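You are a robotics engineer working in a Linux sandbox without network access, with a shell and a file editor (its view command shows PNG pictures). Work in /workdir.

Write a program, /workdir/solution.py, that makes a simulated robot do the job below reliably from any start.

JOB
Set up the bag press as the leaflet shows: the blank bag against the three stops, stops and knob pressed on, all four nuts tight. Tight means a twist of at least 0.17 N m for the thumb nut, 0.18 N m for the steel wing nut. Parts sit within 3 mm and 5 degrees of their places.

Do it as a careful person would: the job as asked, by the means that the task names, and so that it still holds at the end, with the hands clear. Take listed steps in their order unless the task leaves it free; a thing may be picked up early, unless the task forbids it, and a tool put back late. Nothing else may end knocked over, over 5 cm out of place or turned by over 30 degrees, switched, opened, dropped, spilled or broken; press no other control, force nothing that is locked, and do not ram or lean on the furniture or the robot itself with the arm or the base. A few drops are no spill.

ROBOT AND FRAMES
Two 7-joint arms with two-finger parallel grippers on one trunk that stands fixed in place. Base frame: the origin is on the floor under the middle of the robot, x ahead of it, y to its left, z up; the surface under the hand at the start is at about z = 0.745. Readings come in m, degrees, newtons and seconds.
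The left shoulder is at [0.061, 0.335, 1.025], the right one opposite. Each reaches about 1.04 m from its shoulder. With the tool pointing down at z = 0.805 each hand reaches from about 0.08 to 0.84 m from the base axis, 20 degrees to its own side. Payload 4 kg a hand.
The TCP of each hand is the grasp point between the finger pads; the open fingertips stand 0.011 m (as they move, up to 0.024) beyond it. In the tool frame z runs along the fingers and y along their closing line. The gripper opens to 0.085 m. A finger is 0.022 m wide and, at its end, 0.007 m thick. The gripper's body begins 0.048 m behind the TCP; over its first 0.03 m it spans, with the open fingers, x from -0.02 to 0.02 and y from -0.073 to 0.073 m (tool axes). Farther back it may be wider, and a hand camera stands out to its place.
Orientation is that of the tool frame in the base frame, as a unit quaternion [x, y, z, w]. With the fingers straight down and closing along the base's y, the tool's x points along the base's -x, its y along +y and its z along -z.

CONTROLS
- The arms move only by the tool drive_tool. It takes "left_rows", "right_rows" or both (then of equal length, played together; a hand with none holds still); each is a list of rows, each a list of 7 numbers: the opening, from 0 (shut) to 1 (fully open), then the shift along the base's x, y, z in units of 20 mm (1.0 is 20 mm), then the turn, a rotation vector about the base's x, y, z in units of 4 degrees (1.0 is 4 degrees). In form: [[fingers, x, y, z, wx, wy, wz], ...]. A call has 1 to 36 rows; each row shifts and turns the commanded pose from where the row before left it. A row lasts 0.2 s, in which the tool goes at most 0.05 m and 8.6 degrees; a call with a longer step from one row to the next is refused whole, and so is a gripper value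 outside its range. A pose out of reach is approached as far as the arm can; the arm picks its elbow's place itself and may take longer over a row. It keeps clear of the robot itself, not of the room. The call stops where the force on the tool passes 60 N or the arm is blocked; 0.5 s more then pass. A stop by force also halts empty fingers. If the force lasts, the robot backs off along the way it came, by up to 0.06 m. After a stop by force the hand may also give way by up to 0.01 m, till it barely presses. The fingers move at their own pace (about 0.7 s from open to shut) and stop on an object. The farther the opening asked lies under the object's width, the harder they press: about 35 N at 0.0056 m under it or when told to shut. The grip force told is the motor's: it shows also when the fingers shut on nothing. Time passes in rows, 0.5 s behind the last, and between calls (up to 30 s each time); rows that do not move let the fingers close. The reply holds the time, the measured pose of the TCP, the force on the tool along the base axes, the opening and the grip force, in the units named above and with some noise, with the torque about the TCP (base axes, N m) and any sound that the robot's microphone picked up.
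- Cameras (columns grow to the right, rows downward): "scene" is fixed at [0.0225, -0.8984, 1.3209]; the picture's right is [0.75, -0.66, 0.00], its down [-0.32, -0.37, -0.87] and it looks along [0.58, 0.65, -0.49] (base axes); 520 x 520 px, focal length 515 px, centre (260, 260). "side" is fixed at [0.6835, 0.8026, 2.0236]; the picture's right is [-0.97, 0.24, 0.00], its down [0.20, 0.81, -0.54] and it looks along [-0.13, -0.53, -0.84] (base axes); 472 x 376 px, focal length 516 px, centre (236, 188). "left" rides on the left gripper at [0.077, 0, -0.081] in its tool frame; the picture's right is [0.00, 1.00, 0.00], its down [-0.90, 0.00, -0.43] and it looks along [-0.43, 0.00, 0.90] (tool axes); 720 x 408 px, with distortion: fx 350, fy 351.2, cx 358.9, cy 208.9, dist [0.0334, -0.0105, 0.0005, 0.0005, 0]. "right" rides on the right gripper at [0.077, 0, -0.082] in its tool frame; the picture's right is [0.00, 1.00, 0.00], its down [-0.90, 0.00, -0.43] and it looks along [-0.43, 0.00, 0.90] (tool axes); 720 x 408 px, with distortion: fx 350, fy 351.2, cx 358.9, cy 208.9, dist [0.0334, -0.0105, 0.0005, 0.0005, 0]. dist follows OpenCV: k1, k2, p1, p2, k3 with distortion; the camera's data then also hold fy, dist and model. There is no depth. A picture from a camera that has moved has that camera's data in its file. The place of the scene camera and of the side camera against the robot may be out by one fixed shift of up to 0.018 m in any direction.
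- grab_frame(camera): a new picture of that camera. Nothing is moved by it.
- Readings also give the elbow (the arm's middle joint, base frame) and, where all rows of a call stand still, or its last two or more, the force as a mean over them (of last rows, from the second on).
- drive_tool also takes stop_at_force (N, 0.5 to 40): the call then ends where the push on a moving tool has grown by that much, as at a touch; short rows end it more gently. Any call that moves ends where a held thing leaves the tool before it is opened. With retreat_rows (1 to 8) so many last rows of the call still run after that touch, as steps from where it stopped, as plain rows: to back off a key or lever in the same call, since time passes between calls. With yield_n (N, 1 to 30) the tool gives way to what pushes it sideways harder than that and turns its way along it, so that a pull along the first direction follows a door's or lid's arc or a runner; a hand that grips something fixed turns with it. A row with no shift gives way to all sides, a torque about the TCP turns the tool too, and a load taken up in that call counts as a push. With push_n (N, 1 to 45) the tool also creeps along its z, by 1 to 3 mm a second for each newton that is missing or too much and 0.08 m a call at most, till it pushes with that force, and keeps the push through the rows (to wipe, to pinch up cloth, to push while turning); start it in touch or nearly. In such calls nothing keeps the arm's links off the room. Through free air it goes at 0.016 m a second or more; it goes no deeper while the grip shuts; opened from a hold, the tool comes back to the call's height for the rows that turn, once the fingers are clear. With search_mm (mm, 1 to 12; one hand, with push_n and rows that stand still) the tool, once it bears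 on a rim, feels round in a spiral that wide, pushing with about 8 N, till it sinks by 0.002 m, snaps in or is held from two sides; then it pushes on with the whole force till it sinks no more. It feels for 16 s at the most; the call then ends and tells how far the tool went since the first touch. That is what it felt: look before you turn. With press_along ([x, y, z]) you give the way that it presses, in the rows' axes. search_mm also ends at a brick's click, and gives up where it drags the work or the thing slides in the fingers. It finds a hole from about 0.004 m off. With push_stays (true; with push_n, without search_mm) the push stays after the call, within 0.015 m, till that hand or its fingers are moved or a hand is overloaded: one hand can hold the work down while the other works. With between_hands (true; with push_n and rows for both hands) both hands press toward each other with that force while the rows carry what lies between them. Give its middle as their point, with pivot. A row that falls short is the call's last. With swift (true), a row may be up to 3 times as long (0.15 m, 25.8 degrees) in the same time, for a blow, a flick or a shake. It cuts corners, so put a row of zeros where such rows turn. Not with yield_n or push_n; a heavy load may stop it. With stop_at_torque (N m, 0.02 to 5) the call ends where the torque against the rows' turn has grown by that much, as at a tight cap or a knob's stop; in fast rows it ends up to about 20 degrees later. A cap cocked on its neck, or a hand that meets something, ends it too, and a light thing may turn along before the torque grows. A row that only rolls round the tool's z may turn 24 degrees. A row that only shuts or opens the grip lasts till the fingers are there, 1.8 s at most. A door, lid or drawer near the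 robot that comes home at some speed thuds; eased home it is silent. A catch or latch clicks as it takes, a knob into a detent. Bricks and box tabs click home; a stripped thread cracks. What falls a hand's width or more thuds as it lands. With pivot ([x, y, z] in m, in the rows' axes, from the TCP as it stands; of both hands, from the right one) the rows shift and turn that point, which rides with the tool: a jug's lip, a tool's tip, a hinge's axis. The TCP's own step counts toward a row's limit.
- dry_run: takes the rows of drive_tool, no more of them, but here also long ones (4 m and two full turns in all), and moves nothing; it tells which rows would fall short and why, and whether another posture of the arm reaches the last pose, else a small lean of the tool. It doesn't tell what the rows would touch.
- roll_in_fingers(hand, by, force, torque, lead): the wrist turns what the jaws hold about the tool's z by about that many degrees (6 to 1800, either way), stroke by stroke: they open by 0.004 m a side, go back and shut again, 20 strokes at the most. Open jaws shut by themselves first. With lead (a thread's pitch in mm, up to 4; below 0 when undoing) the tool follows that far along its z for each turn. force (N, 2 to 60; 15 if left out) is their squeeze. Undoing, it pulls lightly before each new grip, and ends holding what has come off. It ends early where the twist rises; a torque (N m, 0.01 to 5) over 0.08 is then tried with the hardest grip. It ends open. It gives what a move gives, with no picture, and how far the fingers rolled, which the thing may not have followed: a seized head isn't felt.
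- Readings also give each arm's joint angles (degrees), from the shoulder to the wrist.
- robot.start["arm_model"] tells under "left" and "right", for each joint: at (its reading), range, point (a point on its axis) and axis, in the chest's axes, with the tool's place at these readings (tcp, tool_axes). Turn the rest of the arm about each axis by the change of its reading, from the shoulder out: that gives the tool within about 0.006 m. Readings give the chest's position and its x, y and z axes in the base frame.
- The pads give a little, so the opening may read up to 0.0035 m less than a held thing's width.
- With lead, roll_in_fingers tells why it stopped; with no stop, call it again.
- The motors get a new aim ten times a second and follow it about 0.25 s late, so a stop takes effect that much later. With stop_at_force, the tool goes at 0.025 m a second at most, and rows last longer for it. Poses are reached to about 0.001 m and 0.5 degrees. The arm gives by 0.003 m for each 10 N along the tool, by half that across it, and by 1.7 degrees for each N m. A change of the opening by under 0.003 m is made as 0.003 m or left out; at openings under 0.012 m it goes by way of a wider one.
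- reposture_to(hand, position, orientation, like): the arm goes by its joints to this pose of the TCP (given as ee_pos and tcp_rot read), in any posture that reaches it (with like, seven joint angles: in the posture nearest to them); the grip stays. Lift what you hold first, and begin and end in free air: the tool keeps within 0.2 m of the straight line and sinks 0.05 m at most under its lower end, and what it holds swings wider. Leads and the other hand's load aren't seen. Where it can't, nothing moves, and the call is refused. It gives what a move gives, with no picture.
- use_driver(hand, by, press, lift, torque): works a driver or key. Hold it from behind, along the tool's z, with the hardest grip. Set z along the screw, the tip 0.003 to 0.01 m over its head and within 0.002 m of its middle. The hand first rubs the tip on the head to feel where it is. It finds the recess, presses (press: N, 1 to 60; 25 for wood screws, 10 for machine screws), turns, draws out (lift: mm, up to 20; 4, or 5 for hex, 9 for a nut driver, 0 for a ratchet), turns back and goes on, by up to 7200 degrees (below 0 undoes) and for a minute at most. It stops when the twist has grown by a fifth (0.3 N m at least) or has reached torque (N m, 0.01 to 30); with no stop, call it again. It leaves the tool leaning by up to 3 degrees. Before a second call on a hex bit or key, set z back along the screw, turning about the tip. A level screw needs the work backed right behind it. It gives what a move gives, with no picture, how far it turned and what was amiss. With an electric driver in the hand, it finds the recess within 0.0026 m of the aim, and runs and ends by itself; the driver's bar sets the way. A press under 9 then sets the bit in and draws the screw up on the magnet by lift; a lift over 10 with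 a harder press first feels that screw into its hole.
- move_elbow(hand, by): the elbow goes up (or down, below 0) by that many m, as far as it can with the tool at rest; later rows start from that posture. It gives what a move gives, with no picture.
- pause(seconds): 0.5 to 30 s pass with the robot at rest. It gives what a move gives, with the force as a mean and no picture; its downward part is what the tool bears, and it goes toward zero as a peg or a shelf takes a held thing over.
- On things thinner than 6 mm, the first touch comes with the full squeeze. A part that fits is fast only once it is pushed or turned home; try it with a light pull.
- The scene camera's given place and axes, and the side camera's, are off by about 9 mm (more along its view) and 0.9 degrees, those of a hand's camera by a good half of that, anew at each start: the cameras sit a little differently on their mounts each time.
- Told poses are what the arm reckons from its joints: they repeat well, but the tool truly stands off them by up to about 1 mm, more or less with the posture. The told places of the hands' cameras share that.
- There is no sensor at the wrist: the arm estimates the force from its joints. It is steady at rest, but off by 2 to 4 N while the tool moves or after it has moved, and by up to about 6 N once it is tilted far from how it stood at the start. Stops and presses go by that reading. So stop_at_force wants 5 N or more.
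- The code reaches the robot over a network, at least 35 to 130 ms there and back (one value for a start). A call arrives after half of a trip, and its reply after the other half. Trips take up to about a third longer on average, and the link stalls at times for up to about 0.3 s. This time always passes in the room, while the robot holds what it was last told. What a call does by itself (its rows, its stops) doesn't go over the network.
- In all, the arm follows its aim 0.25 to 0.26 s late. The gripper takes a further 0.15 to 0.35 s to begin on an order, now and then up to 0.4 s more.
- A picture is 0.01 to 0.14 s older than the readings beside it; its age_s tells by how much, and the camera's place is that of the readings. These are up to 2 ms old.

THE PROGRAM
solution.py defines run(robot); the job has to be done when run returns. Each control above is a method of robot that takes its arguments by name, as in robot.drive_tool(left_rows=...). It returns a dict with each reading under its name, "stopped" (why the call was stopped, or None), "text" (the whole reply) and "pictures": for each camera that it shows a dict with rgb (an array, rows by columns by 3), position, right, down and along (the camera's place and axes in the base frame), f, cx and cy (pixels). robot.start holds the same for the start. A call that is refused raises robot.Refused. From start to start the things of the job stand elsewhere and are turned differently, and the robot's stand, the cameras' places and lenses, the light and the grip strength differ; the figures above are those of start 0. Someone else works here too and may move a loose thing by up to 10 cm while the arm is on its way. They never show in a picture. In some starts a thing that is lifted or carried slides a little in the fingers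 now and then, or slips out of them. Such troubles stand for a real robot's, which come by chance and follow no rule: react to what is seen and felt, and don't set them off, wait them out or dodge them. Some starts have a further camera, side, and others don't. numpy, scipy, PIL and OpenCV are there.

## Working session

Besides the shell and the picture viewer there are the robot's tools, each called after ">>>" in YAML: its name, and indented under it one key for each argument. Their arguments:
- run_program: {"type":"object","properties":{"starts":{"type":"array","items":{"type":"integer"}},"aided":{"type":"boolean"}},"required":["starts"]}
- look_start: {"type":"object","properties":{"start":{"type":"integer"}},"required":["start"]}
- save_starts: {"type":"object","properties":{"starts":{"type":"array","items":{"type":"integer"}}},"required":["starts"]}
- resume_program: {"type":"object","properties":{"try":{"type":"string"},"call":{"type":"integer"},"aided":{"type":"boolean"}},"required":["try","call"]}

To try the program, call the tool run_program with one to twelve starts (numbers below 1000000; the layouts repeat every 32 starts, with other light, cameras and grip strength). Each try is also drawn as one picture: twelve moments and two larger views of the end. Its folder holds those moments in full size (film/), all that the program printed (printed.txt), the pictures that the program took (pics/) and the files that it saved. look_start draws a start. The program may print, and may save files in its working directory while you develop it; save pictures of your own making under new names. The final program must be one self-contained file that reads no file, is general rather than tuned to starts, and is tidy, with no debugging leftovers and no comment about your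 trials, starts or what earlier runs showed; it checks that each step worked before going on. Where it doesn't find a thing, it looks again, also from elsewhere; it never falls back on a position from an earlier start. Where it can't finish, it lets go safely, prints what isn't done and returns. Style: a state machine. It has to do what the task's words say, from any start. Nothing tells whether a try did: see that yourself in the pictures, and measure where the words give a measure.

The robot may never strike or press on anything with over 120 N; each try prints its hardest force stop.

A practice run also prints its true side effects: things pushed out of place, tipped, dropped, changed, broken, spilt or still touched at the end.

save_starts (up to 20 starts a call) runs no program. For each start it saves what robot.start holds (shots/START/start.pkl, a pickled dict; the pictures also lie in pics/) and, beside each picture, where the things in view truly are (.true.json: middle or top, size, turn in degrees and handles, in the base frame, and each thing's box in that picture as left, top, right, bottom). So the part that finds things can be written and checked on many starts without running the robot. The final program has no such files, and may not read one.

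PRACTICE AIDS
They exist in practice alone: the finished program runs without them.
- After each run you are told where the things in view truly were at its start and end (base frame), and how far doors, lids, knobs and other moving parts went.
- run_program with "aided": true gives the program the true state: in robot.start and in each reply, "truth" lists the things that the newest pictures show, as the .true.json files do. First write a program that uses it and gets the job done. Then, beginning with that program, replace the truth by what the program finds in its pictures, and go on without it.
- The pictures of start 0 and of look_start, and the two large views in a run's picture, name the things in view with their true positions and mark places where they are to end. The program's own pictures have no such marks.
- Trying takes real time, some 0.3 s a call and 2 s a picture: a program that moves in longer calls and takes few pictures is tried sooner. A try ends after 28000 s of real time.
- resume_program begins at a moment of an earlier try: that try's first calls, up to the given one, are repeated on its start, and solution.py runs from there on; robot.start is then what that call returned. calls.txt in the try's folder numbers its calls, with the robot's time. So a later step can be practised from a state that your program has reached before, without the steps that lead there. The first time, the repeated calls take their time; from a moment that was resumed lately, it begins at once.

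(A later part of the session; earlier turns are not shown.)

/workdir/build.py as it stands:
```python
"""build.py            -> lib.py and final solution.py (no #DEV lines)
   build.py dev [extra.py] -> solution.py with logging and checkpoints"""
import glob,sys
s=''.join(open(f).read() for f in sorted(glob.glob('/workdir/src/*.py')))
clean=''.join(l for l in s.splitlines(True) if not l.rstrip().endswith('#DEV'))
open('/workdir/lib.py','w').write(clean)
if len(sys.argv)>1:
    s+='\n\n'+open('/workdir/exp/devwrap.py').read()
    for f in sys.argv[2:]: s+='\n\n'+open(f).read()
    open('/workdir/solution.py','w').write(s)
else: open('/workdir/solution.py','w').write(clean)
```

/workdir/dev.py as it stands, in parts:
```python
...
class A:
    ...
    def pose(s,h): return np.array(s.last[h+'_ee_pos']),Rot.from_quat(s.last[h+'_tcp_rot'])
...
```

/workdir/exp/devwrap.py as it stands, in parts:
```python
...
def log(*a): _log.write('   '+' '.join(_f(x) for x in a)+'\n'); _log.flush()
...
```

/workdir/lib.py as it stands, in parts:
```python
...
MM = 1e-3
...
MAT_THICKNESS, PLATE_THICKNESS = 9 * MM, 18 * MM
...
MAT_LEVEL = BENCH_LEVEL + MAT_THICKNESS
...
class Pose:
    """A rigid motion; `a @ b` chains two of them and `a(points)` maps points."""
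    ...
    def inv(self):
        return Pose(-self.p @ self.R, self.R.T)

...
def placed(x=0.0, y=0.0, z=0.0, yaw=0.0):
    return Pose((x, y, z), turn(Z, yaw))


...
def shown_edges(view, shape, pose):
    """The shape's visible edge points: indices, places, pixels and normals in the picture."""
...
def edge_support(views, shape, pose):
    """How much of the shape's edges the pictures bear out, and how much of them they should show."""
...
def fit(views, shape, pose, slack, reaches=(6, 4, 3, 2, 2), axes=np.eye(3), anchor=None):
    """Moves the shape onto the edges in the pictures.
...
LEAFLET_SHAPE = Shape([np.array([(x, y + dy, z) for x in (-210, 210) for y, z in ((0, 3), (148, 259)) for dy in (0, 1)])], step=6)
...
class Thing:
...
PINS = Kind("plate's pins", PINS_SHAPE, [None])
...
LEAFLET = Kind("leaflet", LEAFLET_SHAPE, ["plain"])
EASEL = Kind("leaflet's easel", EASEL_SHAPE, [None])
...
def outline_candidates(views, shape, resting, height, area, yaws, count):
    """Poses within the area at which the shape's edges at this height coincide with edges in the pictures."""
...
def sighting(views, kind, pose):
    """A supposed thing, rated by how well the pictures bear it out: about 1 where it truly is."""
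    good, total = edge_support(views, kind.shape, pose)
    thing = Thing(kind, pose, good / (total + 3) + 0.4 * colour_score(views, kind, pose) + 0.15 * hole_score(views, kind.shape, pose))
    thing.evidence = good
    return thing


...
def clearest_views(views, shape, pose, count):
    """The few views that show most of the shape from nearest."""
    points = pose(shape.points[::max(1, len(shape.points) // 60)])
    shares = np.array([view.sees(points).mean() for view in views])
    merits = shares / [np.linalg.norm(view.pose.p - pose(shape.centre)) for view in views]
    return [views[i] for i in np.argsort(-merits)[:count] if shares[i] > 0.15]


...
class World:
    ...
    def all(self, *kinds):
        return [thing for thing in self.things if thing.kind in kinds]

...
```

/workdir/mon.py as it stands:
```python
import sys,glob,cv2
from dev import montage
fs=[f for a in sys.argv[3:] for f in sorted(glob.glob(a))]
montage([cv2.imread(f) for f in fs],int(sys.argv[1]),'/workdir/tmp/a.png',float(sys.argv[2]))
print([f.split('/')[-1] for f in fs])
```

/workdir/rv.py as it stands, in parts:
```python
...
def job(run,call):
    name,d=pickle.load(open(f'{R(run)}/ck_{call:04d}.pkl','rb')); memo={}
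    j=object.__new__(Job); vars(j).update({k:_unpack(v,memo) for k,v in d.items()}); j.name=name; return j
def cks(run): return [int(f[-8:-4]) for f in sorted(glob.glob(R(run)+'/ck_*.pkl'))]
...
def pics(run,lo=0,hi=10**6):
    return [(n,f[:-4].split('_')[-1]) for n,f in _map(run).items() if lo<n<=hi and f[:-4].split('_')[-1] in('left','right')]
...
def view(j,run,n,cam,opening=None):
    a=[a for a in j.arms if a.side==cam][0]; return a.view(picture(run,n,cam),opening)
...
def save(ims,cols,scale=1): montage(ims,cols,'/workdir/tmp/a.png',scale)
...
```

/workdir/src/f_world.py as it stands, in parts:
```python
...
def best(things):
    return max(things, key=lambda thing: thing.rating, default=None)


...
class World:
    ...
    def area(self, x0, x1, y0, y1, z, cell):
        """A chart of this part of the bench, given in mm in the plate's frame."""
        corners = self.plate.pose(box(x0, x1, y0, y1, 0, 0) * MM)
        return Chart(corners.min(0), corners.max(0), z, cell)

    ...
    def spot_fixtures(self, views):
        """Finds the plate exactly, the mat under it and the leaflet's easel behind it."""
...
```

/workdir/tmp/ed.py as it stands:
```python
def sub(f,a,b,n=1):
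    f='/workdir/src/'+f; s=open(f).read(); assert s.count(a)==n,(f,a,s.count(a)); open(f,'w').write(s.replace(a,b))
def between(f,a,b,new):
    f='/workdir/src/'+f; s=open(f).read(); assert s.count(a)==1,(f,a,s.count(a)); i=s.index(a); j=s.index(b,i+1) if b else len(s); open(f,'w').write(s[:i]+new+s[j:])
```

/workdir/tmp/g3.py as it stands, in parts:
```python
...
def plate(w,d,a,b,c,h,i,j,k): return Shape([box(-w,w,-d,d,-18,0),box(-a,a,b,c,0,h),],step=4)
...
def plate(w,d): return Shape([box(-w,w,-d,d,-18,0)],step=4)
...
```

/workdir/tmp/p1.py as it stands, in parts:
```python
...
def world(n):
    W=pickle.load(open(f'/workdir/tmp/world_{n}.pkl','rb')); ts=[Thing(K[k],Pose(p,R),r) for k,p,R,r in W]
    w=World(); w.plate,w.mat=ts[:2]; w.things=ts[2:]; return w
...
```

```bash
cd /workdir; cat > tr.sh <<'EOF'
#!/bin/bash
# tr.sh RUNNO : troubles and last state of each start
for d in /workdir/runs/$1_*; do echo "== $(basename $d) $(tail -1 $d/printed.txt | cut -c1-100)"; awk '/^[a-z_]+ /{s=$0} /TROUBLE|Traceback|Error|REFUSED|STOPPED|OUT OF|HEARD.*(crack|thud)/{print "  " s " ->" substr($0,3,170)} END{print "  last: " s}' $d/log.txt; done
EOF
chmod +x tr.sh; ./tr.sh 027
```

```text
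== 027_start100 left 19 t 546 real 609 calls 314
  grasp stop #51 t136 v2 left -> TROUBLE the fingers met something on their way down
  last: give_up stop #313 t542 v40 left
== 027_start101 left 18 t 409 real 447 calls 255
  carry stop #47 t115 v3 right -> STOPPED stopped in row 15 (right hand): the held thing left the tool
  carry stop #47 t115 v3 right -> TROUBLE it slipped out of the fingers
  inspect stop #95 t186 v15 right -> TROUBLE it is not where it was seen
  last: give_up stop #254 t405 v16 left
== 027_start106 left 14 t 529 real 597 calls 337
  grasp hinge block #156 t268 v32 right -> TROUBLE it has been moved
  inspect hinge block #158 t270 v33 right -> TROUBLE it is not where it was seen
  last: give_up hinge block #336 t524 v40 right
== 027_start108 left 8 t 1298 real 1607 calls 815
  align_bag bag #460 t864 v80 left -> TROUBLE it does not come to lie against the stops
  align_bag bag #521 t947 v93 right -> TROUBLE it does not come to lie against the stops
  align_bag bag #583 t1020 v106 right -> TROUBLE it does not come to lie against the stops
  align_bag bag #641 t1090 v119 right -> TROUBLE it does not come to lie against the stops
  align_bag bag #699 t1158 v132 right -> TROUBLE it does not come to lie against the stops
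  align_bag bag #761 t1231 v145 right -> TROUBLE it does not come to lie against the stops
  last: align_bag bag #761 t1231 v145 right
== 027_start113 left 18 t 621 real 691 calls 352
  check stop #121 t232 v18 right -> TROUBLE it does not sit at its place
  press stop #203 t388 v34 right -> TROUBLE it is not home
  carry stop #239 t455 v40 right -> HEARD heard: thud
  carry stop #239 t455 v40 right -> STOPPED stopped in row 10 (right hand): the held thing left the tool
  carry stop #239 t455 v40 right -> TROUBLE it slipped out of the fingers
  inspect stop #240 t458 v40 right -> TROUBLE it is not where it was seen
  last: give_up stop #351 t619 v54 right
== 027_start96 left 14 t 459 real 543 calls 302
  last: give_up hinge block #301 t452 v40 right
```

```bash
cd /workdir; sed -n 1,28p runs/027_start96/log.txt | cut -c1-220; tail -32 runs/027_start96/log.txt | cut -c1-160
```

```text
find_plate stop #0 t0 v1 
   reposture_to None
   reposture_to None
survey stop #4 t16 v1 
      plate's pins [-6.5 17.8 20.1] -89.9 0 0
      leaflet's easel [134.5 290.8 112.1] -89.8 0.128 0
      bag's stand [-317.4 161.6 -7.5] -90.3 0 0
      bag [-316.9 158.5 42.9] -90.3 93.0 0.851
      screen [-399.9 -73.4 -5.3] 97.8 0.6 0.919
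      squeegee [505.1 130.6 -9.5] 31.4 90.8 0.837
      holder [309.8 151.0 -8.3] 90.0 0.11 1.18
      hinge bar [-310.6 92.0 2.5] -90.2 0.119 0.904
      jaw [351.8 -16.9 -12.6] -90.1 13.7 1.325
      jaw [413.7 -17.1 -12.5] -90.0 13.7 1.299
      knob [429.4 -152.8 -5.5] 0.876 3.3 1.136
      keeper [400.9 63.7 -13.1] -89.9 0.471 1.364
      keeper [381.8 218.3 -12.7] 20.2 2.2 1.283
      thumb nut [215.0 -78.6 -9.4] -1.743 0.183 1.294
      hinge block [270.7 96.3 -8.4] 83.4 0.244 1.239
      thumb nut [272.4 -79.1 -10.1] 110.7 0.587 1.326
      stop [303.0 -176.7 -10.6] -1.369 1.476 1.154
      rest [436.2 -107.2 -7.6] -175.8 0.113 1.205
      stop [381.6 -96.5 -10.4] 2.2 0.992 1.12
      wing nut [482.4 -40.5 -18.8] -38.9 121.2 1.108
      wing nut [337.5 -79.3 -6.8] 90.0 0.493 1.187
   plate [0.597 -0.03 0.772] -89.9 hunches ((0 yellow [240.0 -182.8]) (0.509 white [219.2 12.2]) (0.384 white [-453.9 380.4]) (0.253 white [-460.3 27.9]) (0.432 white [461.1 369.0]) (0.104 white [-250.5 -207.8]) (0 white
choose stop #37 t73 v1 right
follow_hunch stop #37 t73 v1 right
search hinge block #264 t404 v40 right
   MISS [2.4 -1.83 -0.835] [0.321 0.042 -0.137] [0.8 0.9 -0.4] 
   go failed True None [-0.002 0.002 0.001]
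   move_elbow 0.026
   move_elbow 0.023
      plate's pins [-6.5 17.8 20.1] -89.9 0 0
      leaflet's easel [134.5 290.8 112.1] -89.8 0.128 0
      bag's stand [-317.4 161.6 -7.5] -90.3 0 0
      bag [-316.9 158.5 42.9] -90.3 93.0 0.851
      screen [-399.9 -73.4 -5.3] 97.8 0.6 0.919
      squeegee [505.1 130.6 -9.5] 31.4 90.8 0.837
      holder [309.8 151.0 -8.3] 90.0 0.11 1.18
      hinge bar [-310.6 92.0 2.5] -90.2 0.119 0.904
      jaw [351.8 -16.9 -12.6] -90.1 13.7 1.325
      jaw [413.7 -17.1 -12.5] -90.0 13.7 1.299
      knob [429.4 -152.8 -5.5] 0.876 3.3 1.136
      keeper [400.9 63.7 -13.1] -89.9 0.471 1.364
      keeper [381.8 218.3 -12.7] 20.2 2.2 1.283
      thumb nut [215.0 -78.6 -9.4] -1.743 0.183 1.294
      thumb nut [272.4 -79.1 -10.1] 110.7 0.587 1.326
      wing nut [482.4 -40.5 -18.8] -38.9 121.2 1.108
      wing nut [337.5 -79.3 -6.8] 90.0 0.493 1.187
      stop [-135.0 1.3 9.0] -89.9 0 1.126
      stop [-122.0 -68.2 9.0] -89.9 0 1.136
      stop [122.0 -68.2 9.0] -89.9 0 1.1
      rest [-83.0 -95.2 11.0] -89.9 0 1.302
      rest [83.0 -95.2 11.0] -89.9 0 1.149
      hinge block [-118.0 119.2 10.5] -89.9 0 1.075
   plate [0.597 -0.03 0.772] -89.9 hunches ()
choose hinge block #301 t452 v40 right
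search hinge block #301 t452 v40 right
give_up hinge block #301 t452 v40 right
```

```bash
cd /workdir; sed -n 24,110p runs/027_start100/log.txt | cut -c1-200
```

```text
      rest [344.7 215.1 -8.3] 3.2 0.116 1.126
      stop [276.2 -136.8 -11.1] 1.473 0.873 1.096
      stop [323.3 -205.2 -19.5] -48.1 91.9 1.145
      wing nut [322.7 -88.8 -11.9] -66.0 90.4 0.94
      wing nut [439.9 -78.1 -11.7] -21.7 89.7 1.007
   plate [0.448 -0.08 0.772] -90.0 hunches ((0.589 white [126.2 -191.1]) (0.577 white [462.0 370.0]) (0.698 white [219.2 -210.6]) (0.298 white [307.7 -215.1]) (0.359 white [342.2 -209.1]) (0.169 white
choose stop #38 t81 v1 right
follow_hunch stop #38 t81 v1 right
   hunch [0.237 -0.299 0.753] None
choose stop #42 t116 v1 right
follow_hunch stop #42 t116 v1 right
   hunch [0.257 -0.206 0.753] (rest 1.311)
choose stop #46 t124 v1 right
inspect stop #46 t124 v1 right
   inspect stop (stop [1.737 -0.652 0.992] [0.311 -0.278 0.754] -5.6 0 1.161)
plan stop #51 t136 v2 left
   transfer left final 0.237 w 18.0 pick [0.311 -0.278 0.783] -155.6 [-0 0 0] put [0.449 0.055 0.801] -0.018 [0 -0 0]
grasp stop #51 t136 v2 left
   move_elbow 0.038
   pregrasp [-3.2 -0.819 -0] [0 -0 0.007] (56.3 78.8) 0.688
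   MISS [-0.784 3.2 -0.945] [0.136 -0.088 0.03] [2.8 0.9 1.6] 
   TROUBLE the fingers met something on their way down
recover stop #55 t144 v3 left
choose stop #55 t144 v3 left
inspect stop #55 t144 v3 left
   inspect stop (stop [-0.639 -2.6 2.1] [0.31 -0.359 0.754] -0.17 0 1.077)
plan stop #59 t148 v4 left
   transfer left final 0.944 w 18.0 pick [0.309 -0.356 0.783] -60.2 [-8.7 -5.0 0] put [0.448 0.058 0.801] -75.0 [-9.7 -2.6 0]
grasp stop #59 t148 v4 left
   pregrasp [1.84 -0.545 -0] [0 -0 -0] (63.4 78.8) 0.775
   gripped 0.018 0.018 [-0.386 0.468 0.688]
carry stop #65 t158 v5 left
   held ([0.046 -0.002 0] [0 -0 0]) ([-1.361 -0.003 -1.655] [0 -1.745 -0]) (0.226 0.708)
   base [0.739 -1.011 -0] 0.721
   pins [-0.7 -1.862 -0] 0.835
seat stop #67 t161 v8 left
   seat [-0.372 0.736 1.747] [0.119 -0.055 0.2] [-0.3 3.4 2.9] stopped in row 7 (left hand): the force on the too
fasten stop #71 t167 v8 left
press stop #71 t167 v8 left
   HEARD heard: snap
   pressed [-0.36 0.49 0.071] [-0.6 1 3.1] True
check stop #74 t172 v8 left
   in place [-0.837 -1.642 -1.664] [0.384 0.102 -1.281] 0.792
choose stop #78 t175 v9 left
inspect stop #78 t175 v9 left
   inspect stop (stop [0.741 -0.38 1.421] [0.234 -0.403 0.754] 176.9 90.0 1.124)
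plan stop #83 t185 v10 right
   transfer right STAGE 6.4 w 18.0 pick [0.26 -0.405 0.772] -3.7 [2.6 39.9 -0] put [0.51 0.245 0.78] -15.0 [-12.9 -48.3 0]
grasp stop #83 t185 v10 right
   pregrasp [1.416 0.314 0] [0 0 0.064] (64.8 78.8) 0.792
   gripped 0.017 0.018 [0.237 0.185 0.166]
carry stop #89 t197 v11 right
   held ([-0.794 -0.001 -0] [-0 0.002 -0]) ([0.213 -0.002 -1.315] [-0.001 0.37 -0.001]) (0.599 0.642)
set_down stop #91 t202 v12 right
   MISS [0.066 0.417 4.6] [0.026 -0.137 -0.32] [-3.1 -1.5 8.8] 
   set down [0.066 0.417 4.1] None
choose stop #95 t207 v12 right
inspect stop #95 t207 v12 right
   inspect stop (stop [1.987 -3.7 -4.2] [0.53 0.237 0.772] -178.1 180.0 1.251)
plan stop #100 t216 v13 left
   transfer left STAGE 8.1 w 18.0 pick [0.526 0.22 0.779] -103.1 [43.8 -10.2 0] put [0.484 -0.153 0.798] 30.0 [22.5 -39.0 0]
grasp stop #100 t216 v13 left
   move_elbow 0.034
   pregrasp [-1.679 -0.068 -0.001] [0 -0 -0.034] (71.0 94.8) 0.726
   gripped 0.017 0.018 [0.993 0.95 -1.379]
carry stop #107 t230 v14 left
   move_elbow 0.047
   held ([-0.366 0 -0] [-0 -0.001 0]) ([1.459 0.001 -4.1] [0 -8.9 -0]) (0.577 0.593)
set_down stop #110 t238 v15 left
   MISS [0.583 2.4 1.921] [0.243 -0.256 0.185] [-1 0.2 7.0] 
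   set down [0.583 2.4 1.421] None
   MISS [0.083 2.8 -1.879] [0.243 -0.256 0.185] [0.7 -1.3 -0.2] 
choose stop #114 t244 v15 left
inspect stop #114 t244 v15 left
   inspect stop (stop [0.23 1.429 -1.515] [0.506 -0.137 0.781] 29.9 90.0 1.041)
plan stop #119 t259 v16 right
   transfer left STAGE 8.4 w 18.0 pick [0.483 -0.15 0.798] -150.1 [22.4 -39.0 0] put [0.51 -0.133 0.799] -135.0 [-31.8 31.8 0]
grasp stop #120 t267 v16 left
   pregrasp [-2.8 -2.5 -0.001] [0 -0 0.081] (64.2 77.3) 0.799
   gripped 0.018 0.018 [0.681 2.0 -1.811]
carry stop #126 t278 v17 left
   MISS [3.2 0.136 -0.811] [0.034 -0.461 0.108] [0.5 0.7 0.8] 
   go failed True None [-0.003 -0 0.001]
   move_elbow 0.066
   move_elbow 0.063
   held ([-0.646 0.007 0] [0 0.004 0]) ([-1.526 -0.014 1.69] [-0.001 2.9 -0.001]) (0.541 0.854)
set_down stop #131 t288 v18 left
```

```bash
cd /workdir; for d in runs/019_* runs/027_*; do echo $d $(grep -m1 easel $d/log.txt); done; cat src/e_find.py
```

```text
runs/019_start74 leaflet's easel [41.3 281.4 117.7] -89.7 0.75 0
runs/019_start85 leaflet's easel [28.1 279.7 120.8] -90.2 0.738 0
runs/019_start94 leaflet's easel [40.6 281.1 115.6] -89.8 0.372 0
runs/027_start100 leaflet's easel [39.9 282.4 115.7] -89.9 0.521 0
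runs/027_start101 leaflet's easel [40.2 278.3 120.8] -90.0 1.036 0
runs/027_start106 leaflet's easel [126.1 281.2 113.0] -89.8 0.125 0
runs/027_start108 leaflet's easel [39.3 279.0 119.3] -89.9 0.468 0
runs/027_start113 leaflet's easel [39.9 287.8 117.2] -90.0 0.036 0
runs/027_start96 leaflet's easel [134.5 290.8 112.1] -89.8 0.128 0


# ---------------------------------------------------------------- finding large things by their outlines

def slope_field(image, covered):
    """Edge strength from 0 to 1, with twice the edge's direction as its phase."""
    image = np.log(image.astype(np.float32) + 20)
    square = -((cv2.Sobel(image, -1, 0, 1, scale=0.25) + 1j * cv2.Sobel(image, -1, 1, 0, scale=0.25)) ** 2).mean(2)
    return square / (np.abs(square) + (2 * EDGE_CONTRAST) ** 2) * cv2.erode(covered.astype(np.float32), np.ones((3, 3)))


def edge_field(views, chart):
    """The slope field over the chart, averaged over the views."""
    total, count = np.zeros(chart.shape, np.complex64), np.zeros(chart.shape, np.float32)
    fine = Chart(chart.low, chart.high, chart.z, chart.cell / 2)
    for view in views:
        pixels, covered = fine.pixels(view)
        field = slope_field(view.sample(pixels), covered)
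        real, imaginary, weight = (cv2.GaussianBlur(a.astype(np.float32), (0, 0), 1)[::2, ::2] for a in (field.real, field.imag, covered))
        total += real + 1j * imaginary
        count += weight
    return total / (count + 0.3)


def outline_candidates(views, shape, resting, height, area, yaws, count):
    """Poses within the area at which the shape's edges at this height coincide with edges in the pictures."""
    points, tangents = resting(shape.points), shape.tangents @ resting.R.T
    rim = (np.abs(points[:, 2] - height) < 2.5 * MM) & (np.abs(tangents[:, 2]) < 0.2) & ~shape.smooth
    points, tangents = (a[rim, 0] + 1j * a[rim, 1] for a in (points, tangents))
    lengthwise = (tangents ** 2 * np.mean(tangents ** 2).conj()).real >= 0
    weights = np.where(lengthwise, lengthwise.sum(), (~lengthwise).sum()) ** -0.8
    border = int(np.abs(points).max() / area.cell) + 2
    chart = Chart(area.low - border * area.cell, area.high + border * area.cell, area.z + height, area.cell)
    size = [fft.next_fast_len(n) for n in chart.shape]
    spectrum = fft.fft2(edge_field(views, chart), size)
    best, best_yaw = np.zeros(area.shape, np.float32), np.zeros(area.shape)
    for yaw in yaws:
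        spin = np.exp(1j * np.radians(yaw))
        cells = points * spin / chart.cell
        template = np.zeros(size, np.complex64)
        np.add.at(template, (np.round(cells.real).astype(int), np.round(cells.imag).astype(int)), weights * (tangents * spin) ** 2)
        match = fft.ifft2(spectrum * fft.fft2(template).conj()).real[border:border + area.shape[0], border:border + area.shape[1]]
        best_yaw[match > best] = yaw
        best = np.maximum(best, match)
    return [placed(*area.grid[row, column], best_yaw[row, column]) @ resting for row, column in peaks(best, 3, 0)[:count]]


def colour_peak(views, tone, chart, size):
    """The middle of the square of this size that shows most of the colour."""
    total, count = np.zeros(chart.shape, np.float32), np.full(chart.shape, 1e-3, np.float32)
    for view in views:
        pixels, covered = chart.pixels(view)
        total += view.sample(pixels, view.likeness(tone)) * covered
        count += covered
    share = cv2.blur(total / count, (round(size / chart.cell),) * 2, borderType=cv2.BORDER_CONSTANT)
    return chart.grid[np.unravel_index(share.argmax(), share.shape)]


def peaks(image, apart, least):
    """(row, column) of the local maxima, the highest first."""
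    found = np.argwhere((image == cv2.dilate(image, np.ones((2 * apart + 1,) * 2, np.uint8))) & (image > least))
    return found[np.argsort(-image[tuple(found.T)])]


# ---------------------------------------------------------------- rating a supposed thing

def facing(view, shape, pose, points, normals):
    """Which of the shape's surface points the view shows well."""
    eye = pose.inv(view.pose.p)
    shown = (unit(eye - points) * normals).sum(1) > 0.3
    shown[shown] = view.sees(pose(points[shown])) & ~shape.hides(points[shown], eye)
    return shown


def colour_score(views, kind, pose):
    """The share of the thing's visible surface that has its colour."""
    likeness = [np.zeros(1)]
    for view in views:
        for tone, points, normals in kind.spots:
            shown = facing(view, kind.shape, pose, points, normals)
            if shown.any():
                likeness.append(view.sample(view.project(pose(points[shown]))[None], view.likeness(tone))[0])
    return np.concatenate(likeness).mean()


def hole_score(views, shape, pose):
    """From 1 where the holes that should show do so, to -1 where they don't."""
    votes = []
    for view in views:
        for centre, normal, radius in shape.marks:
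            if facing(view, shape, pose, centre[None], normal[None])[0]:
                u = unit(np.cross(normal, (0.6, 0.7, 0.4)))
                ring = np.array([turn(normal, a) @ u for a in range(0, 360, 45)]) * radius
                inner, outer = view.sample(view.project(pose(centre + [0.45 * ring, 1.55 * ring]))).sum(2) + 30
                votes.append(2 * ramp(np.median(outer) / inner.mean(), 1.05, 1.35) - 1)
    return sum(votes) / (len(votes) + 1)


def sighting(views, kind, pose):
    """A supposed thing, rated by how well the pictures bear it out: about 1 where it truly is."""
    good, total = edge_support(views, kind.shape, pose)
    thing = Thing(kind, pose, good / (total + 3) + 0.4 * colour_score(views, kind, pose) + 0.15 * hole_score(views, kind.shape, pose))
    thing.evidence = good
    return thing


# ---------------------------------------------------------------- finding small things by their colour

def colour_patches(views, chart, tones):
    """Places where a patch of a small part's colour, size and crispness shows: (tone, place), the clearest first."""
    blur = lambda image, size: cv2.GaussianBlur(image, (0, 0), size / chart.cell)
    total, count = np.zeros((len(tones) + 1,) + chart.shape, np.float32), np.full(chart.shape, 1e-3, np.float32)
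    for view in views:
        pixels, covered = chart.pixels(view)
        slope = slope_field(view.sample(pixels), covered)
        crispness = blur(np.abs(slope), 9 * MM) - np.hypot(blur(slope.real, 9 * MM), blur(slope.imag, 9 * MM))
        weight = blur(covered.astype(np.float32), 5 * MM) ** 4 * covered * (0.25 / np.linalg.norm(chart.grid - view.pose.p, axis=2)) ** 4
        total += np.array([crispness] + [view.sample(pixels, view.likeness(tone)) for tone in tones]) * weight
        count += weight
    crispness, *likenesses = total / count
    found = []
    for tone, likeness in zip(tones, likenesses):
        strength = (blur(likeness, 7 * MM) - blur(likeness, 25 * MM)) * ramp(crispness, 0.05, 0.25)
        found += [(strength[row, column], tone, chart.grid[row, column])
                  for row, column in peaks(strength, round(0.012 / chart.cell), 0.07)]
    return [(tone, place) for _, tone, place in sorted(found, key=lambda patch: -patch[0])]


def nearest_views(views, place, count):
    """The nearest few views that show the place and its surroundings."""
    around = place + box(-15, 15, -15, 15, 0, 10) * MM
    showing = [view for view in views if view.sees(around).mean() > 0.8]
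    return sorted(showing, key=lambda view: np.linalg.norm(view.pose.p - place))[:count]


def clearest_views(views, shape, pose, count):
    """The few views that show most of the shape from nearest."""
    points = pose(shape.points[::max(1, len(shape.points) // 60)])
    shares = np.array([view.sees(points).mean() for view in views])
    merits = shares / [np.linalg.norm(view.pose.p - pose(shape.centre)) for view in views]
    return [views[i] for i in np.argsort(-merits)[:count] if shares[i] > 0.15]


def silhouette_guesses(views, kind, place, restings):
    """For each way of resting, the turns and places at which the thing best covers its colour in the first view."""
    view = views[0]
    middle = view.project(place)
    half = int(view.focal[0] * (kind.shape.radius + 4 * MM) / ((place - view.pose.p) @ view.pose.R[:, 2]) * 1.2)
    roam = max(8, half // 2)
    origin = np.round(middle).astype(int) - half
    likeness = cv2.getRectSubPix((view.likeness(kind.tone) - 0.4) * view.open_area, (2 * (half + roam) + 1,) * 2, tuple(origin + half + 0.0))
    guesses = []
    for resting in restings:
        period = 360 // sum(angle_between(same.R @ resting.R[2], resting.R[2]) < 1 for same in kind.same)
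        tries = []
        for yaw in range(0, period, 15):
            pose = placed(*place[:2], 0, yaw) @ resting
            mask = view.silhouette(kind.shape, pose, origin, 2 * half + 1)
            _, cover, _, corner = cv2.minMaxLoc(cv2.matchTemplate(likeness, mask, cv2.TM_CCORR))
            centre = pose(kind.shape.centre)
            moved = view.on_level(view.project(centre) + corner - roam, centre[2])[0]
            tries.append((cover, pose.shifted(moved - centre)))
        covers = np.array([cover for cover, _ in tries])
        local = np.flatnonzero((covers >= np.roll(covers, 1)) & (covers >= np.roll(covers, -1)))
        guesses += [tries[i] for i in sorted(local, key=lambda i: -covers[i])[:4]]
    return sorted(guesses, key=lambda guess: -guess[0])
```

```bash
cd /workdir; grep -n -A32 '^align_bag bag #460' runs/027_start108/log.txt | cut -c1-160; grep -A60 -m1 '^plan stop' runs/027_start113/log.txt | cut -c1-170 | tail -5; awk '/#10[0-9] /,/#240 /' runs/027_start113/log.txt | cut -c1-170 | grep -v move_elbow
```

```text
331:align_bag bag #460 t864 v80 left
332-   base [2.6 -0.517 -0.001] 0.774
333-   bag [2.8 1.406 -0.02] -0.142 1.277
334-   MISS [0.02 -0.671 5.0] [0.115 0.115 0.229] [0 -2.6 3.7] 
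335-   touch [0.02 -0.671 -0.008] [0 -2.6 3.7]
336-   MISS [0.12 -0.671 6.9] [0.115 0.115 0.229] [-0.9 -1.8 6.7] 
337-   MISS [1.869 -4.2 6.9] [-0.344 -0.229 0.229] [1.4 -5.5 5.3] 
338-   dragged [-1.849 3.7 0] [1.4 -5.5 5.3]
339-   base [2.4 -0.605 -0.001] 0.766
340-   bag [2.8 1.486 -0.014] -0.122 1.261
341-   MISS [-0.207 -0.763 5.1] [0.115 -0.229 0.115] [-1 -2.9 4.6] 
342-   touch [-0.207 -0.763 0.085] [-1 -2.9 4.6]
343-   MISS [-0.107 -0.763 7.0] [0.115 -0.229 0.115] [-2.1 -1.8 7.9] 
344-   MISS [1.641 -4.3 7.0] [-0.458 -0.458 0.115] [1.6 -7.0 5.6] 
345-   dragged [-1.948 3.7 0] [1.6 -7.0 5.6]
346-   MISS [0.241 -1.287 3.2] [0.115 -0.229 0.115] [2.6 -3.6 0.6] 
347-   MISS [-0.07 -1.455 2.9] [-0.115 -0.344 -0.115] [0.8 -2.2 -1.2] 
348-   go failed True None [0 0.001 -0.003]
349-   base [2.7 -0.588 -0.001] 0.788
350-   bag [2.8 1.461 -0.024] -0.126 1.272
351-   touch [0.25 0.799 0.196] [-0.9 -2.5 0.8]
352-   dragged [-1.917 3.7 0] [-0.2 -4.0 3.1]
353-   base [2.6 -0.444 -0.001] 0.774
354-   bag [2.8 1.416 -0.028] -0.131 1.276
355-   touch [-0.243 0.669 -0.001] [0.1 -1.3 -0.1]
356-   dragged [-1.862 3.7 0] [1 -3.6 2.5]
357-   base [2.6 -0.455 -0.001] 0.764
358-   bag [2.8 1.486 -0.012] -0.134 1.273
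359-   touch [0.563 0.883 0.283] [0.7 -2.0 0.6]
360-   dragged [-1.945 3.7 0] [1.6 -2.9 2.4]
361-   base [2.6 -0.593 -0.001] 0.734
362-   bag [2.8 1.51 -0.011] -0.142 1.253
363-   touch [-0.137 0.599 0.183] [0.8 -1.6 1.9]
   MISS [2.7 2.4 -0.829] [0.344 -0.917 -0.115] [0.3 -0.5 -0.9] 
check stop #121 t232 v18 right
   MISS [2.4 2.1 -1.162] [0.344 -1.031 0] [0.5 -1 -1.1] 
   go failed True None [-0.002 -0.002 0.001]
   in place [-1.081 -0.035 3.5] [-0.197 -0.152 0.159] 0.096
choose stop #100 t196 v13 left
inspect stop #100 t196 v13 left
   inspect stop (stop [0.546 -1.255 2.0] [0.444 -0.304 0.754] 0.004 0 1.076)
plan stop #105 t205 v14 right
   transfer right final 0.237 w 18.0 pick [0.444 -0.304 0.783] 90.0 [0 0 -0] put [0.529 -0.102 0.801] 0.064 [0 -0 0]
grasp stop #105 t205 v14 right
   pregrasp [-0.026 2.3 -0] [-0 -0 -0.013] (53.8 78.8) 0.658
   gripped 0.018 0.018 [0.445 -0.415 -1.346]
carry stop #111 t215 v15 right
   held ([-0.346 -0.001 0] [0 -0.002 0]) ([-1.85 -0.001 1.822] [0 6.0 0]) (0.512 0.617)
   base [0.836 -0.378 -0.001] 0.717
   pins [0.055 0.195 -0.001] 0.618
seat stop #113 t218 v18 right
   seat [1.334 -0.344 6.5] [0 -0.142 -0.045] [-1.4 -1.7 -1.1] stopped in row 6 (right hand): the force on the to
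   MISS [4.3 0.356 6.1] [0.109 -0.371 -0.165] [1.8 -2.1 8.7] 
   seat [4.3 0.356 0.139] [0.109 -0.371 -0.165] [1.8 -2.1 8.7] 
fasten stop #118 t226 v18 right
press stop #118 t226 v18 right
   pressed [2.4 2.7 -0.729] [-1.8 -1.1 4.1] False
   MISS [2.7 2.4 -0.829] [0.344 -0.917 -0.115] [0.3 -0.5 -0.9] 
check stop #121 t232 v18 right
   MISS [2.4 2.1 -1.162] [0.344 -1.031 0] [0.5 -1 -1.1] 
   go failed True None [-0.002 -0.002 0.001]
   in place [-1.081 -0.035 3.5] [-0.197 -0.152 0.159] 0.096
   TROUBLE it does not sit at its place
recover stop #126 t235 v19 right
choose stop #126 t235 v19 right
inspect stop #126 t235 v19 right
   in place [0.617 -1.541 3.3] [-0.395 -0.021 -0.131] 0.212
   inspect stop (stop [-0.777 0.372 0] [0.551 -0.101 0.781] -1.633 90.0 1.202)
plan stop #132 t251 v21 left
   transfer left STAGE 6.7 w 18.0 pick [0.526 -0.101 0.799] 179.3 [-0.515 -40.0 0] put [0.475 -0.274 0.78] -120.0 [-43.3 25.0 0]
grasp stop #132 t251 v21 left
   pregrasp [0.172 -0.336 -0] [0 0 -0.012] (58.0 74.9) 0.745
   gripped 0.018 0.018 [1.295 -0.51 -0.066]
carry stop #138 t263 v22 left
   held ([0.311 -0.005 -0] [-0 -0.001 -0]) ([2.2 0.008 -2.9] [0 2.7 0]) (0.537 0.689)
set_down stop #141 t270 v23 left
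   MISS [1.074 -0.036 4.5] [-0.381 -0.156 -0.228] [-0.4 6.4 3.9] 
   set down [1.074 -0.036 4.0] None
choose stop #145 t275 v23 left
inspect stop #145 t275 v23 left
   inspect stop (stop [0.835 0.885 -4.1] [0.468 -0.289 0.772] 179.7 180.0 1.105)
plan stop #150 t285 v24 right
   transfer right STAGE 8.1 w 18.0 pick [0.476 -0.275 0.779] 59.7 [-38.8 22.7 0] put [0.584 0.061 0.798] 120.0 [39.0 22.5 -0]
grasp stop #150 t285 v24 right
   pregrasp [1.097 1.209 -0.001] [-0 0 -0.019] (69.7 94.8) 0.713
   gripped 0.018 0.018 [1.023 0.046 -1.682]
carry stop #156 t295 v25 right
   held ([-0.291 0 0] [-0 0 0]) ([-1.782 -0.003 1.926] [-0 -0.53 0.001]) (0.603 0.718)
set_down stop #159 t302 v26 right
   set down [0.004 -1.346 2.1] None
choose stop #163 t307 v26 right
inspect stop #163 t307 v26 right
   inspect stop (stop [1.404 0.727 -1.248] [0.582 0.066 0.783] 28.5 96.3 1.081)
plan stop #169 t324 v27 left
   transfer left STAGE 8.0 w 18.0 pick [0.569 0.09 0.798] 118.5 [-40.7 -22.1 0] put [0.475 -0.274 0.78] -120.0 [-43.3 25.0 0]
grasp stop #169 t324 v27 left
   pregrasp [-0.515 0.896 -0.001] [0 0 0.042] (43.4 78.8) 0.531
   gripped 0.017 0.018 [-0.339 -0.823 -0.698]
carry stop #176 t340 v28 left
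   held ([0.908 -0.001 0] [-0 -0.001 -0]) ([-1.914 -0.001 4.8] [-0 -2.1 -0]) (0.392 0.7)
set_down stop #180 t353 v29 left
   set down [0.955 -0.784 -1.126] None
choose stop #184 t358 v29 left
inspect stop #184 t358 v29 left
   inspect stop (stop [0.682 -0.305 1.134] [0.468 -0.291 0.754] -3.6 0 1.042)
plan stop #189 t368 v30 right
   transfer right final 0.237 w 18.0 pick [0.468 -0.291 0.783] 86.4 [0 0 -0] put [0.529 -0.102 0.801] 0.064 [0 -0 0]
grasp stop #189 t368 v30 right
   pregrasp [-0.44 1.526 -0] [-0 -0 -0.017] (52.8 78.8) 0.645
   gripped 0.018 0.018 [1.398 0.67 -1.443]
carry stop #195 t378 v31 right
   held ([-0.22 -0.001 0] [-0 -0.003 -0]) ([-1.897 -0.001 2.1] [-0 6.2 0]) (0.545 0.608)
   base [1.043 -0.493 -0.002] 0.708
   pins [0.194 0.156 -0.002] 0.616
seat stop #197 t380 v34 right
   MISS [-1.678 -1.501 -2.6] [-0.229 0.003 0.173] [-1.1 -0.1 -0.6] 
   go failed True None [0.002 0.002 0.003]
   seat [1.122 0.899 8.7] [0.229 -0.34 -0.4] [-0.1 0.5 0.8] stopped in row 6 (right hand): the force on the to
   MISS [4.4 0.199 7.1] [0.344 -0.913 -0.514] [2.4 -1.8 9.7] 
   seat [4.4 0.199 1.1] [0.344 -0.913 -0.514] [2.4 -1.8 9.7] 
fasten stop #203 t388 v34 right
press stop #203 t388 v34 right
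   pressed [2.4 13.6 -2.2] [-2.3 -0.7 2.6] False
   MISS [2.4 12.3 -0.829] [1.146 -1.146 0.229] [0.3 -0.1 -0.9] 
   TROUBLE it is not home
recover stop #206 t394 v34 right
choose stop #206 t394 v34 right
track_plate stop #206 t394 v34 right
   plate [0.065 0.506 -0.003] -0.125 (0.989)
choose stop #210 t397 v34 right
inspect stop #210 t397 v34 right
   in place [-1.688 1.678 0.95] [-0.13 -0.287 -0.274] 0.109
   inspect stop (stop [9.8 3.6 -1.196] [0.552 -0.099 0.781] -5.0 90.0 1.081)
plan stop #214 t401 v36 right
   transfer right STAGE 8.0 w 18.0 pick [0.527 -0.097 0.799] 174.9 [-3.5 -39.8 0] put [0.563 0.088 0.798] -45.0 [-35.4 -35.4 0]
grasp stop #214 t401 v36 right
   pregrasp [-2.8 0.78 -0.001] [-0 -0 0.003] (56.1 74.1) 0.728
   gripped 0.017 0.018 [-0.92 0.81 -0.56]
carry stop #221 t422 v37 right
   held ([0.199 -0.002 0] [-0 -0 -0]) ([1.767 -0.005 -1.856] [-0.001 0.125 -0.001]) (0.646 0.77)
set_down stop #224 t434 v38 right
   MISS [-1.732 -1.968 3.0] [-0.026 -0.12 -0.403] [-4.1 -2.0 6.2] 
   set down [-1.732 -1.968 2.5] None
   MISS [-2.2 -1.968 -1.812] [0.117 0.315 0.23] [-0.1 0.1 -1.7] 
choose stop #228 t439 v38 right
inspect stop #228 t439 v38 right
   inspect stop (stop [0.769 -1.075 -2.5] [0.575 0.072 0.79] -176.5 180.0 1.11)
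plan stop #232 t443 v39 right
   transfer right ROUGH 1.781 w 18.0 pick [0.575 0.072 0.799] 60.0 [-0 -0 0] put [0.466 -0.29 0.781] 60.0 [-0 -0 0]
grasp stop #232 t443 v39 right
   pregrasp [0.272 0.909 -0] [-0 0 0.002] (60.7 94.8) 0.62
   gripped 0.018 0.018 [-1.256 -0.148 0.551]
carry stop #239 t455 v40 right
   HEARD heard: thud
   STOPPED stopped in row 10 (right hand): the held thing left the tool
   go failed True stopped in row 10 (right hand): the held thing left the tool [-0.012 -0.041 -0.071]
   TROUBLE it slipped out of the fingers
recover stop #240 t458 v40 right
```

```bash
cd /workdir; cat > tmp/l1.py <<'EOF'
from rv import *
ims=[]
for run in ['027_start96','027_start106']:
    n=cks(run)[0]; j=job(run,n); V=[view(j,run,*p,0.085) for p in pics(run,4,n)]
    e=j.world.all(EASEL)[0]; true=j.world.plate.pose@placed(0.0405,0.1832,-0.018)
    near=clearest_views(V,LEAFLET_SHAPE,true,4)
    for v in V:
        g,t=edge_support([v],LEAFLET_SHAPE,true)
        if t>15:
            im=np.ascontiguousarray(v.rgb[:,:,::-1])
            for po,c in((true,(0,255,0)),(e.pose,(255,0,255))):
                for p in shown_edges(v,LEAFLET_SHAPE,po)[2]: cv2.circle(im,tuple(np.round(p).astype(int)),2,c,-1)
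            if any(v is x for x in near): cv2.putText(im,'N',(10,40),0,1.5,(0,0,255),3)
            ims.append(im)
    print(len(ims))
save(ims[:12],4,0.55)
EOF
./py tmp/l1.py
```

```text
10
20
```

View /workdir/tmp/a.png

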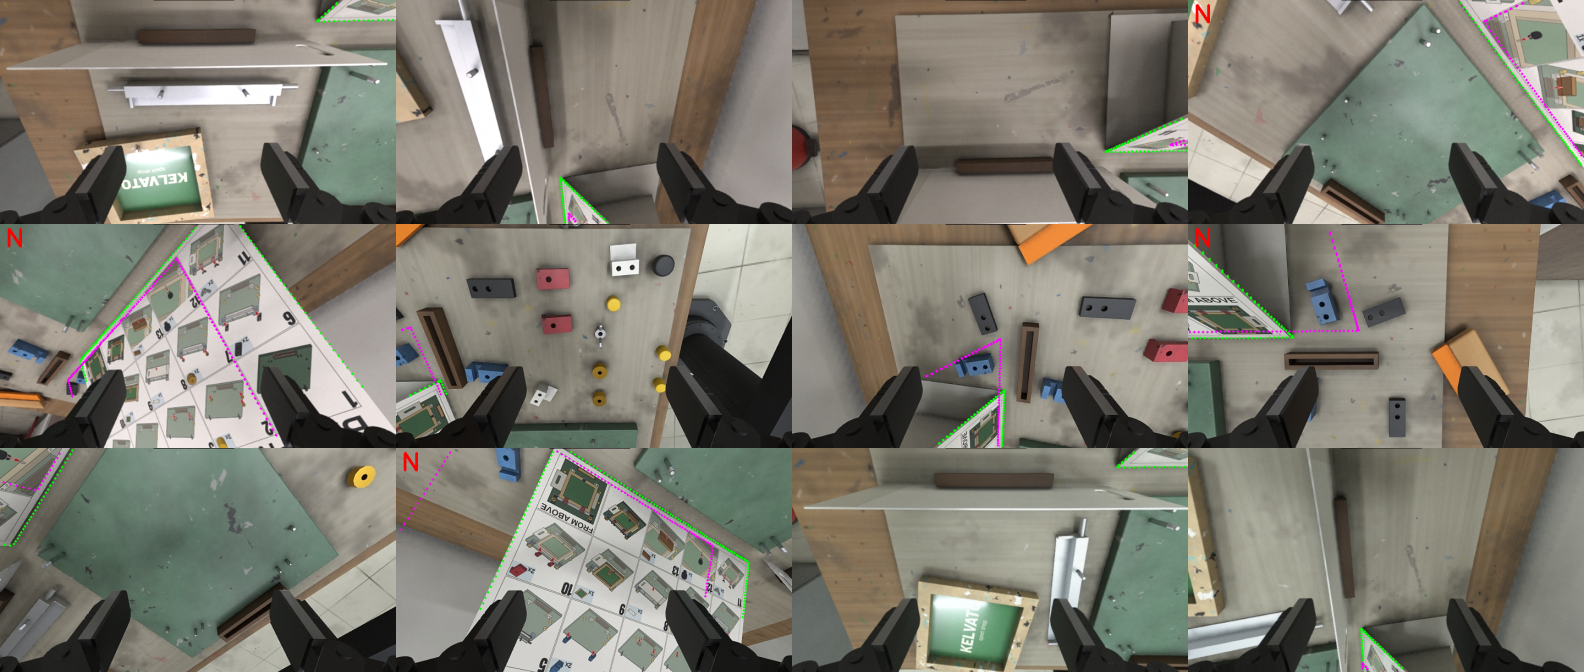

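```bash
cd /workdir/tmp; cat > e1.py <<'EOF'
from ed import *
between('f_world.py','        starts = [self.plate.pose @ placed(x * MM, y * MM, -PLATE_THICKNESS)','        self.things = [Thing(PINS','''        feet = outline_candidates(views, LEAFLET_SHAPE, Pose(), 3 * MM, self.area(-250, 250, 165, 330, MAT_LEVEL, 2.5 * MM),
                                  np.arange(yaw - 8, yaw + 8, 0.5), 3)
        near = clearest_views(views, LEAFLET_SHAPE, feet[0], 8)
        leaflet = best(sighting(near, LEAFLET, fit(near, LEAFLET_SHAPE, foot @ placed(x * MM), (10, 5, 0.3, 0.1, 0.1, 1), (12, 6, 3)))
                       for foot in feet for x in range(-60, 61, 12))
''')
EOF
python3 e1.py; cd ..; python3 build.py dev; cat > tmp/l2.py <<'EOF'
from rv import *
import time,lib
for run in sorted(glob.glob('runs/019_*')+glob.glob('runs/027_*')):
    n=cks(run)[0]; j=job(run,n); V=[view(j,run,*p,0.085) for p in pics(run,4,n)]
    t=time.time(); ok=j.world.spot_fixtures(V); e=j.world.all(EASEL)[0]
    print(run,ok,j.world.plate.pose.inv(e.pose.p)/MM,round(e.pose.yaw,1),round(e.pose.tilt,2),round(time.time()-t,1))
EOF
./py tmp/l2.py; ls runs/027_start113/v01[2-9]* runs/027_start113/v03[0-4]*;  ./py mon.py 5 0.8 'runs/027_start113/v01[3-9]*' 'runs/027_start113/v03[0-3]*'
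```

```text
runs/019_start74 True [ 40.95 183.66 -16.69] -90.0 0.03 6.7
runs/019_start85 True [ 40.28 184.25 -16.16] -89.9 0.07 6.0
runs/019_start94 True [ 40.43 182.7  -17.06] -90.0 0.15 5.5
runs/027_start100 True [ 39.9  183.68 -17.6 ] -89.9 0.2 5.7
runs/027_start101 True [ 40.7  183.65 -17.48] -90.0 0.1 5.4
runs/027_start106 True [ 38.77 182.09 -16.92] -90.2 0.13 6.1
runs/027_start108 True [ 39.49 184.76 -17.35] -89.9 0.09 5.6
runs/027_start113 True [ 39.27 183.82 -17.35] -90.3 0.12 5.6
runs/027_start96 True [ 40.32 182.72 -16.48] -90.2 0.13 6.0
runs/027_start113/v012_check.jpg
runs/027_start113/v013_inspect.jpg
runs/027_start113/v014_pregrasp.jpg
runs/027_start113/v015_held.jpg
runs/027_start113/v016_base.jpg
runs/027_start113/v017_pins.jpg
runs/027_start113/v018_check.jpg
runs/027_start113/v019_check.jpg
runs/027_start113/v030_pregrasp.jpg
runs/027_start113/v031_held.jpg
runs/027_start113/v032_base.jpg
runs/027_start113/v033_pins.jpg
runs/027_start113/v034_check.jpg
['v013_inspect.jpg', 'v014_pregrasp.jpg', 'v015_held.jpg', 'v016_base.jpg', 'v017_pins.jpg', 'v018_check.jpg', 'v019_check.jpg', 'v030_pregrasp.jpg', 'v031_held.jpg', 'v032_base.jpg', 'v033_pins.jpg']
```

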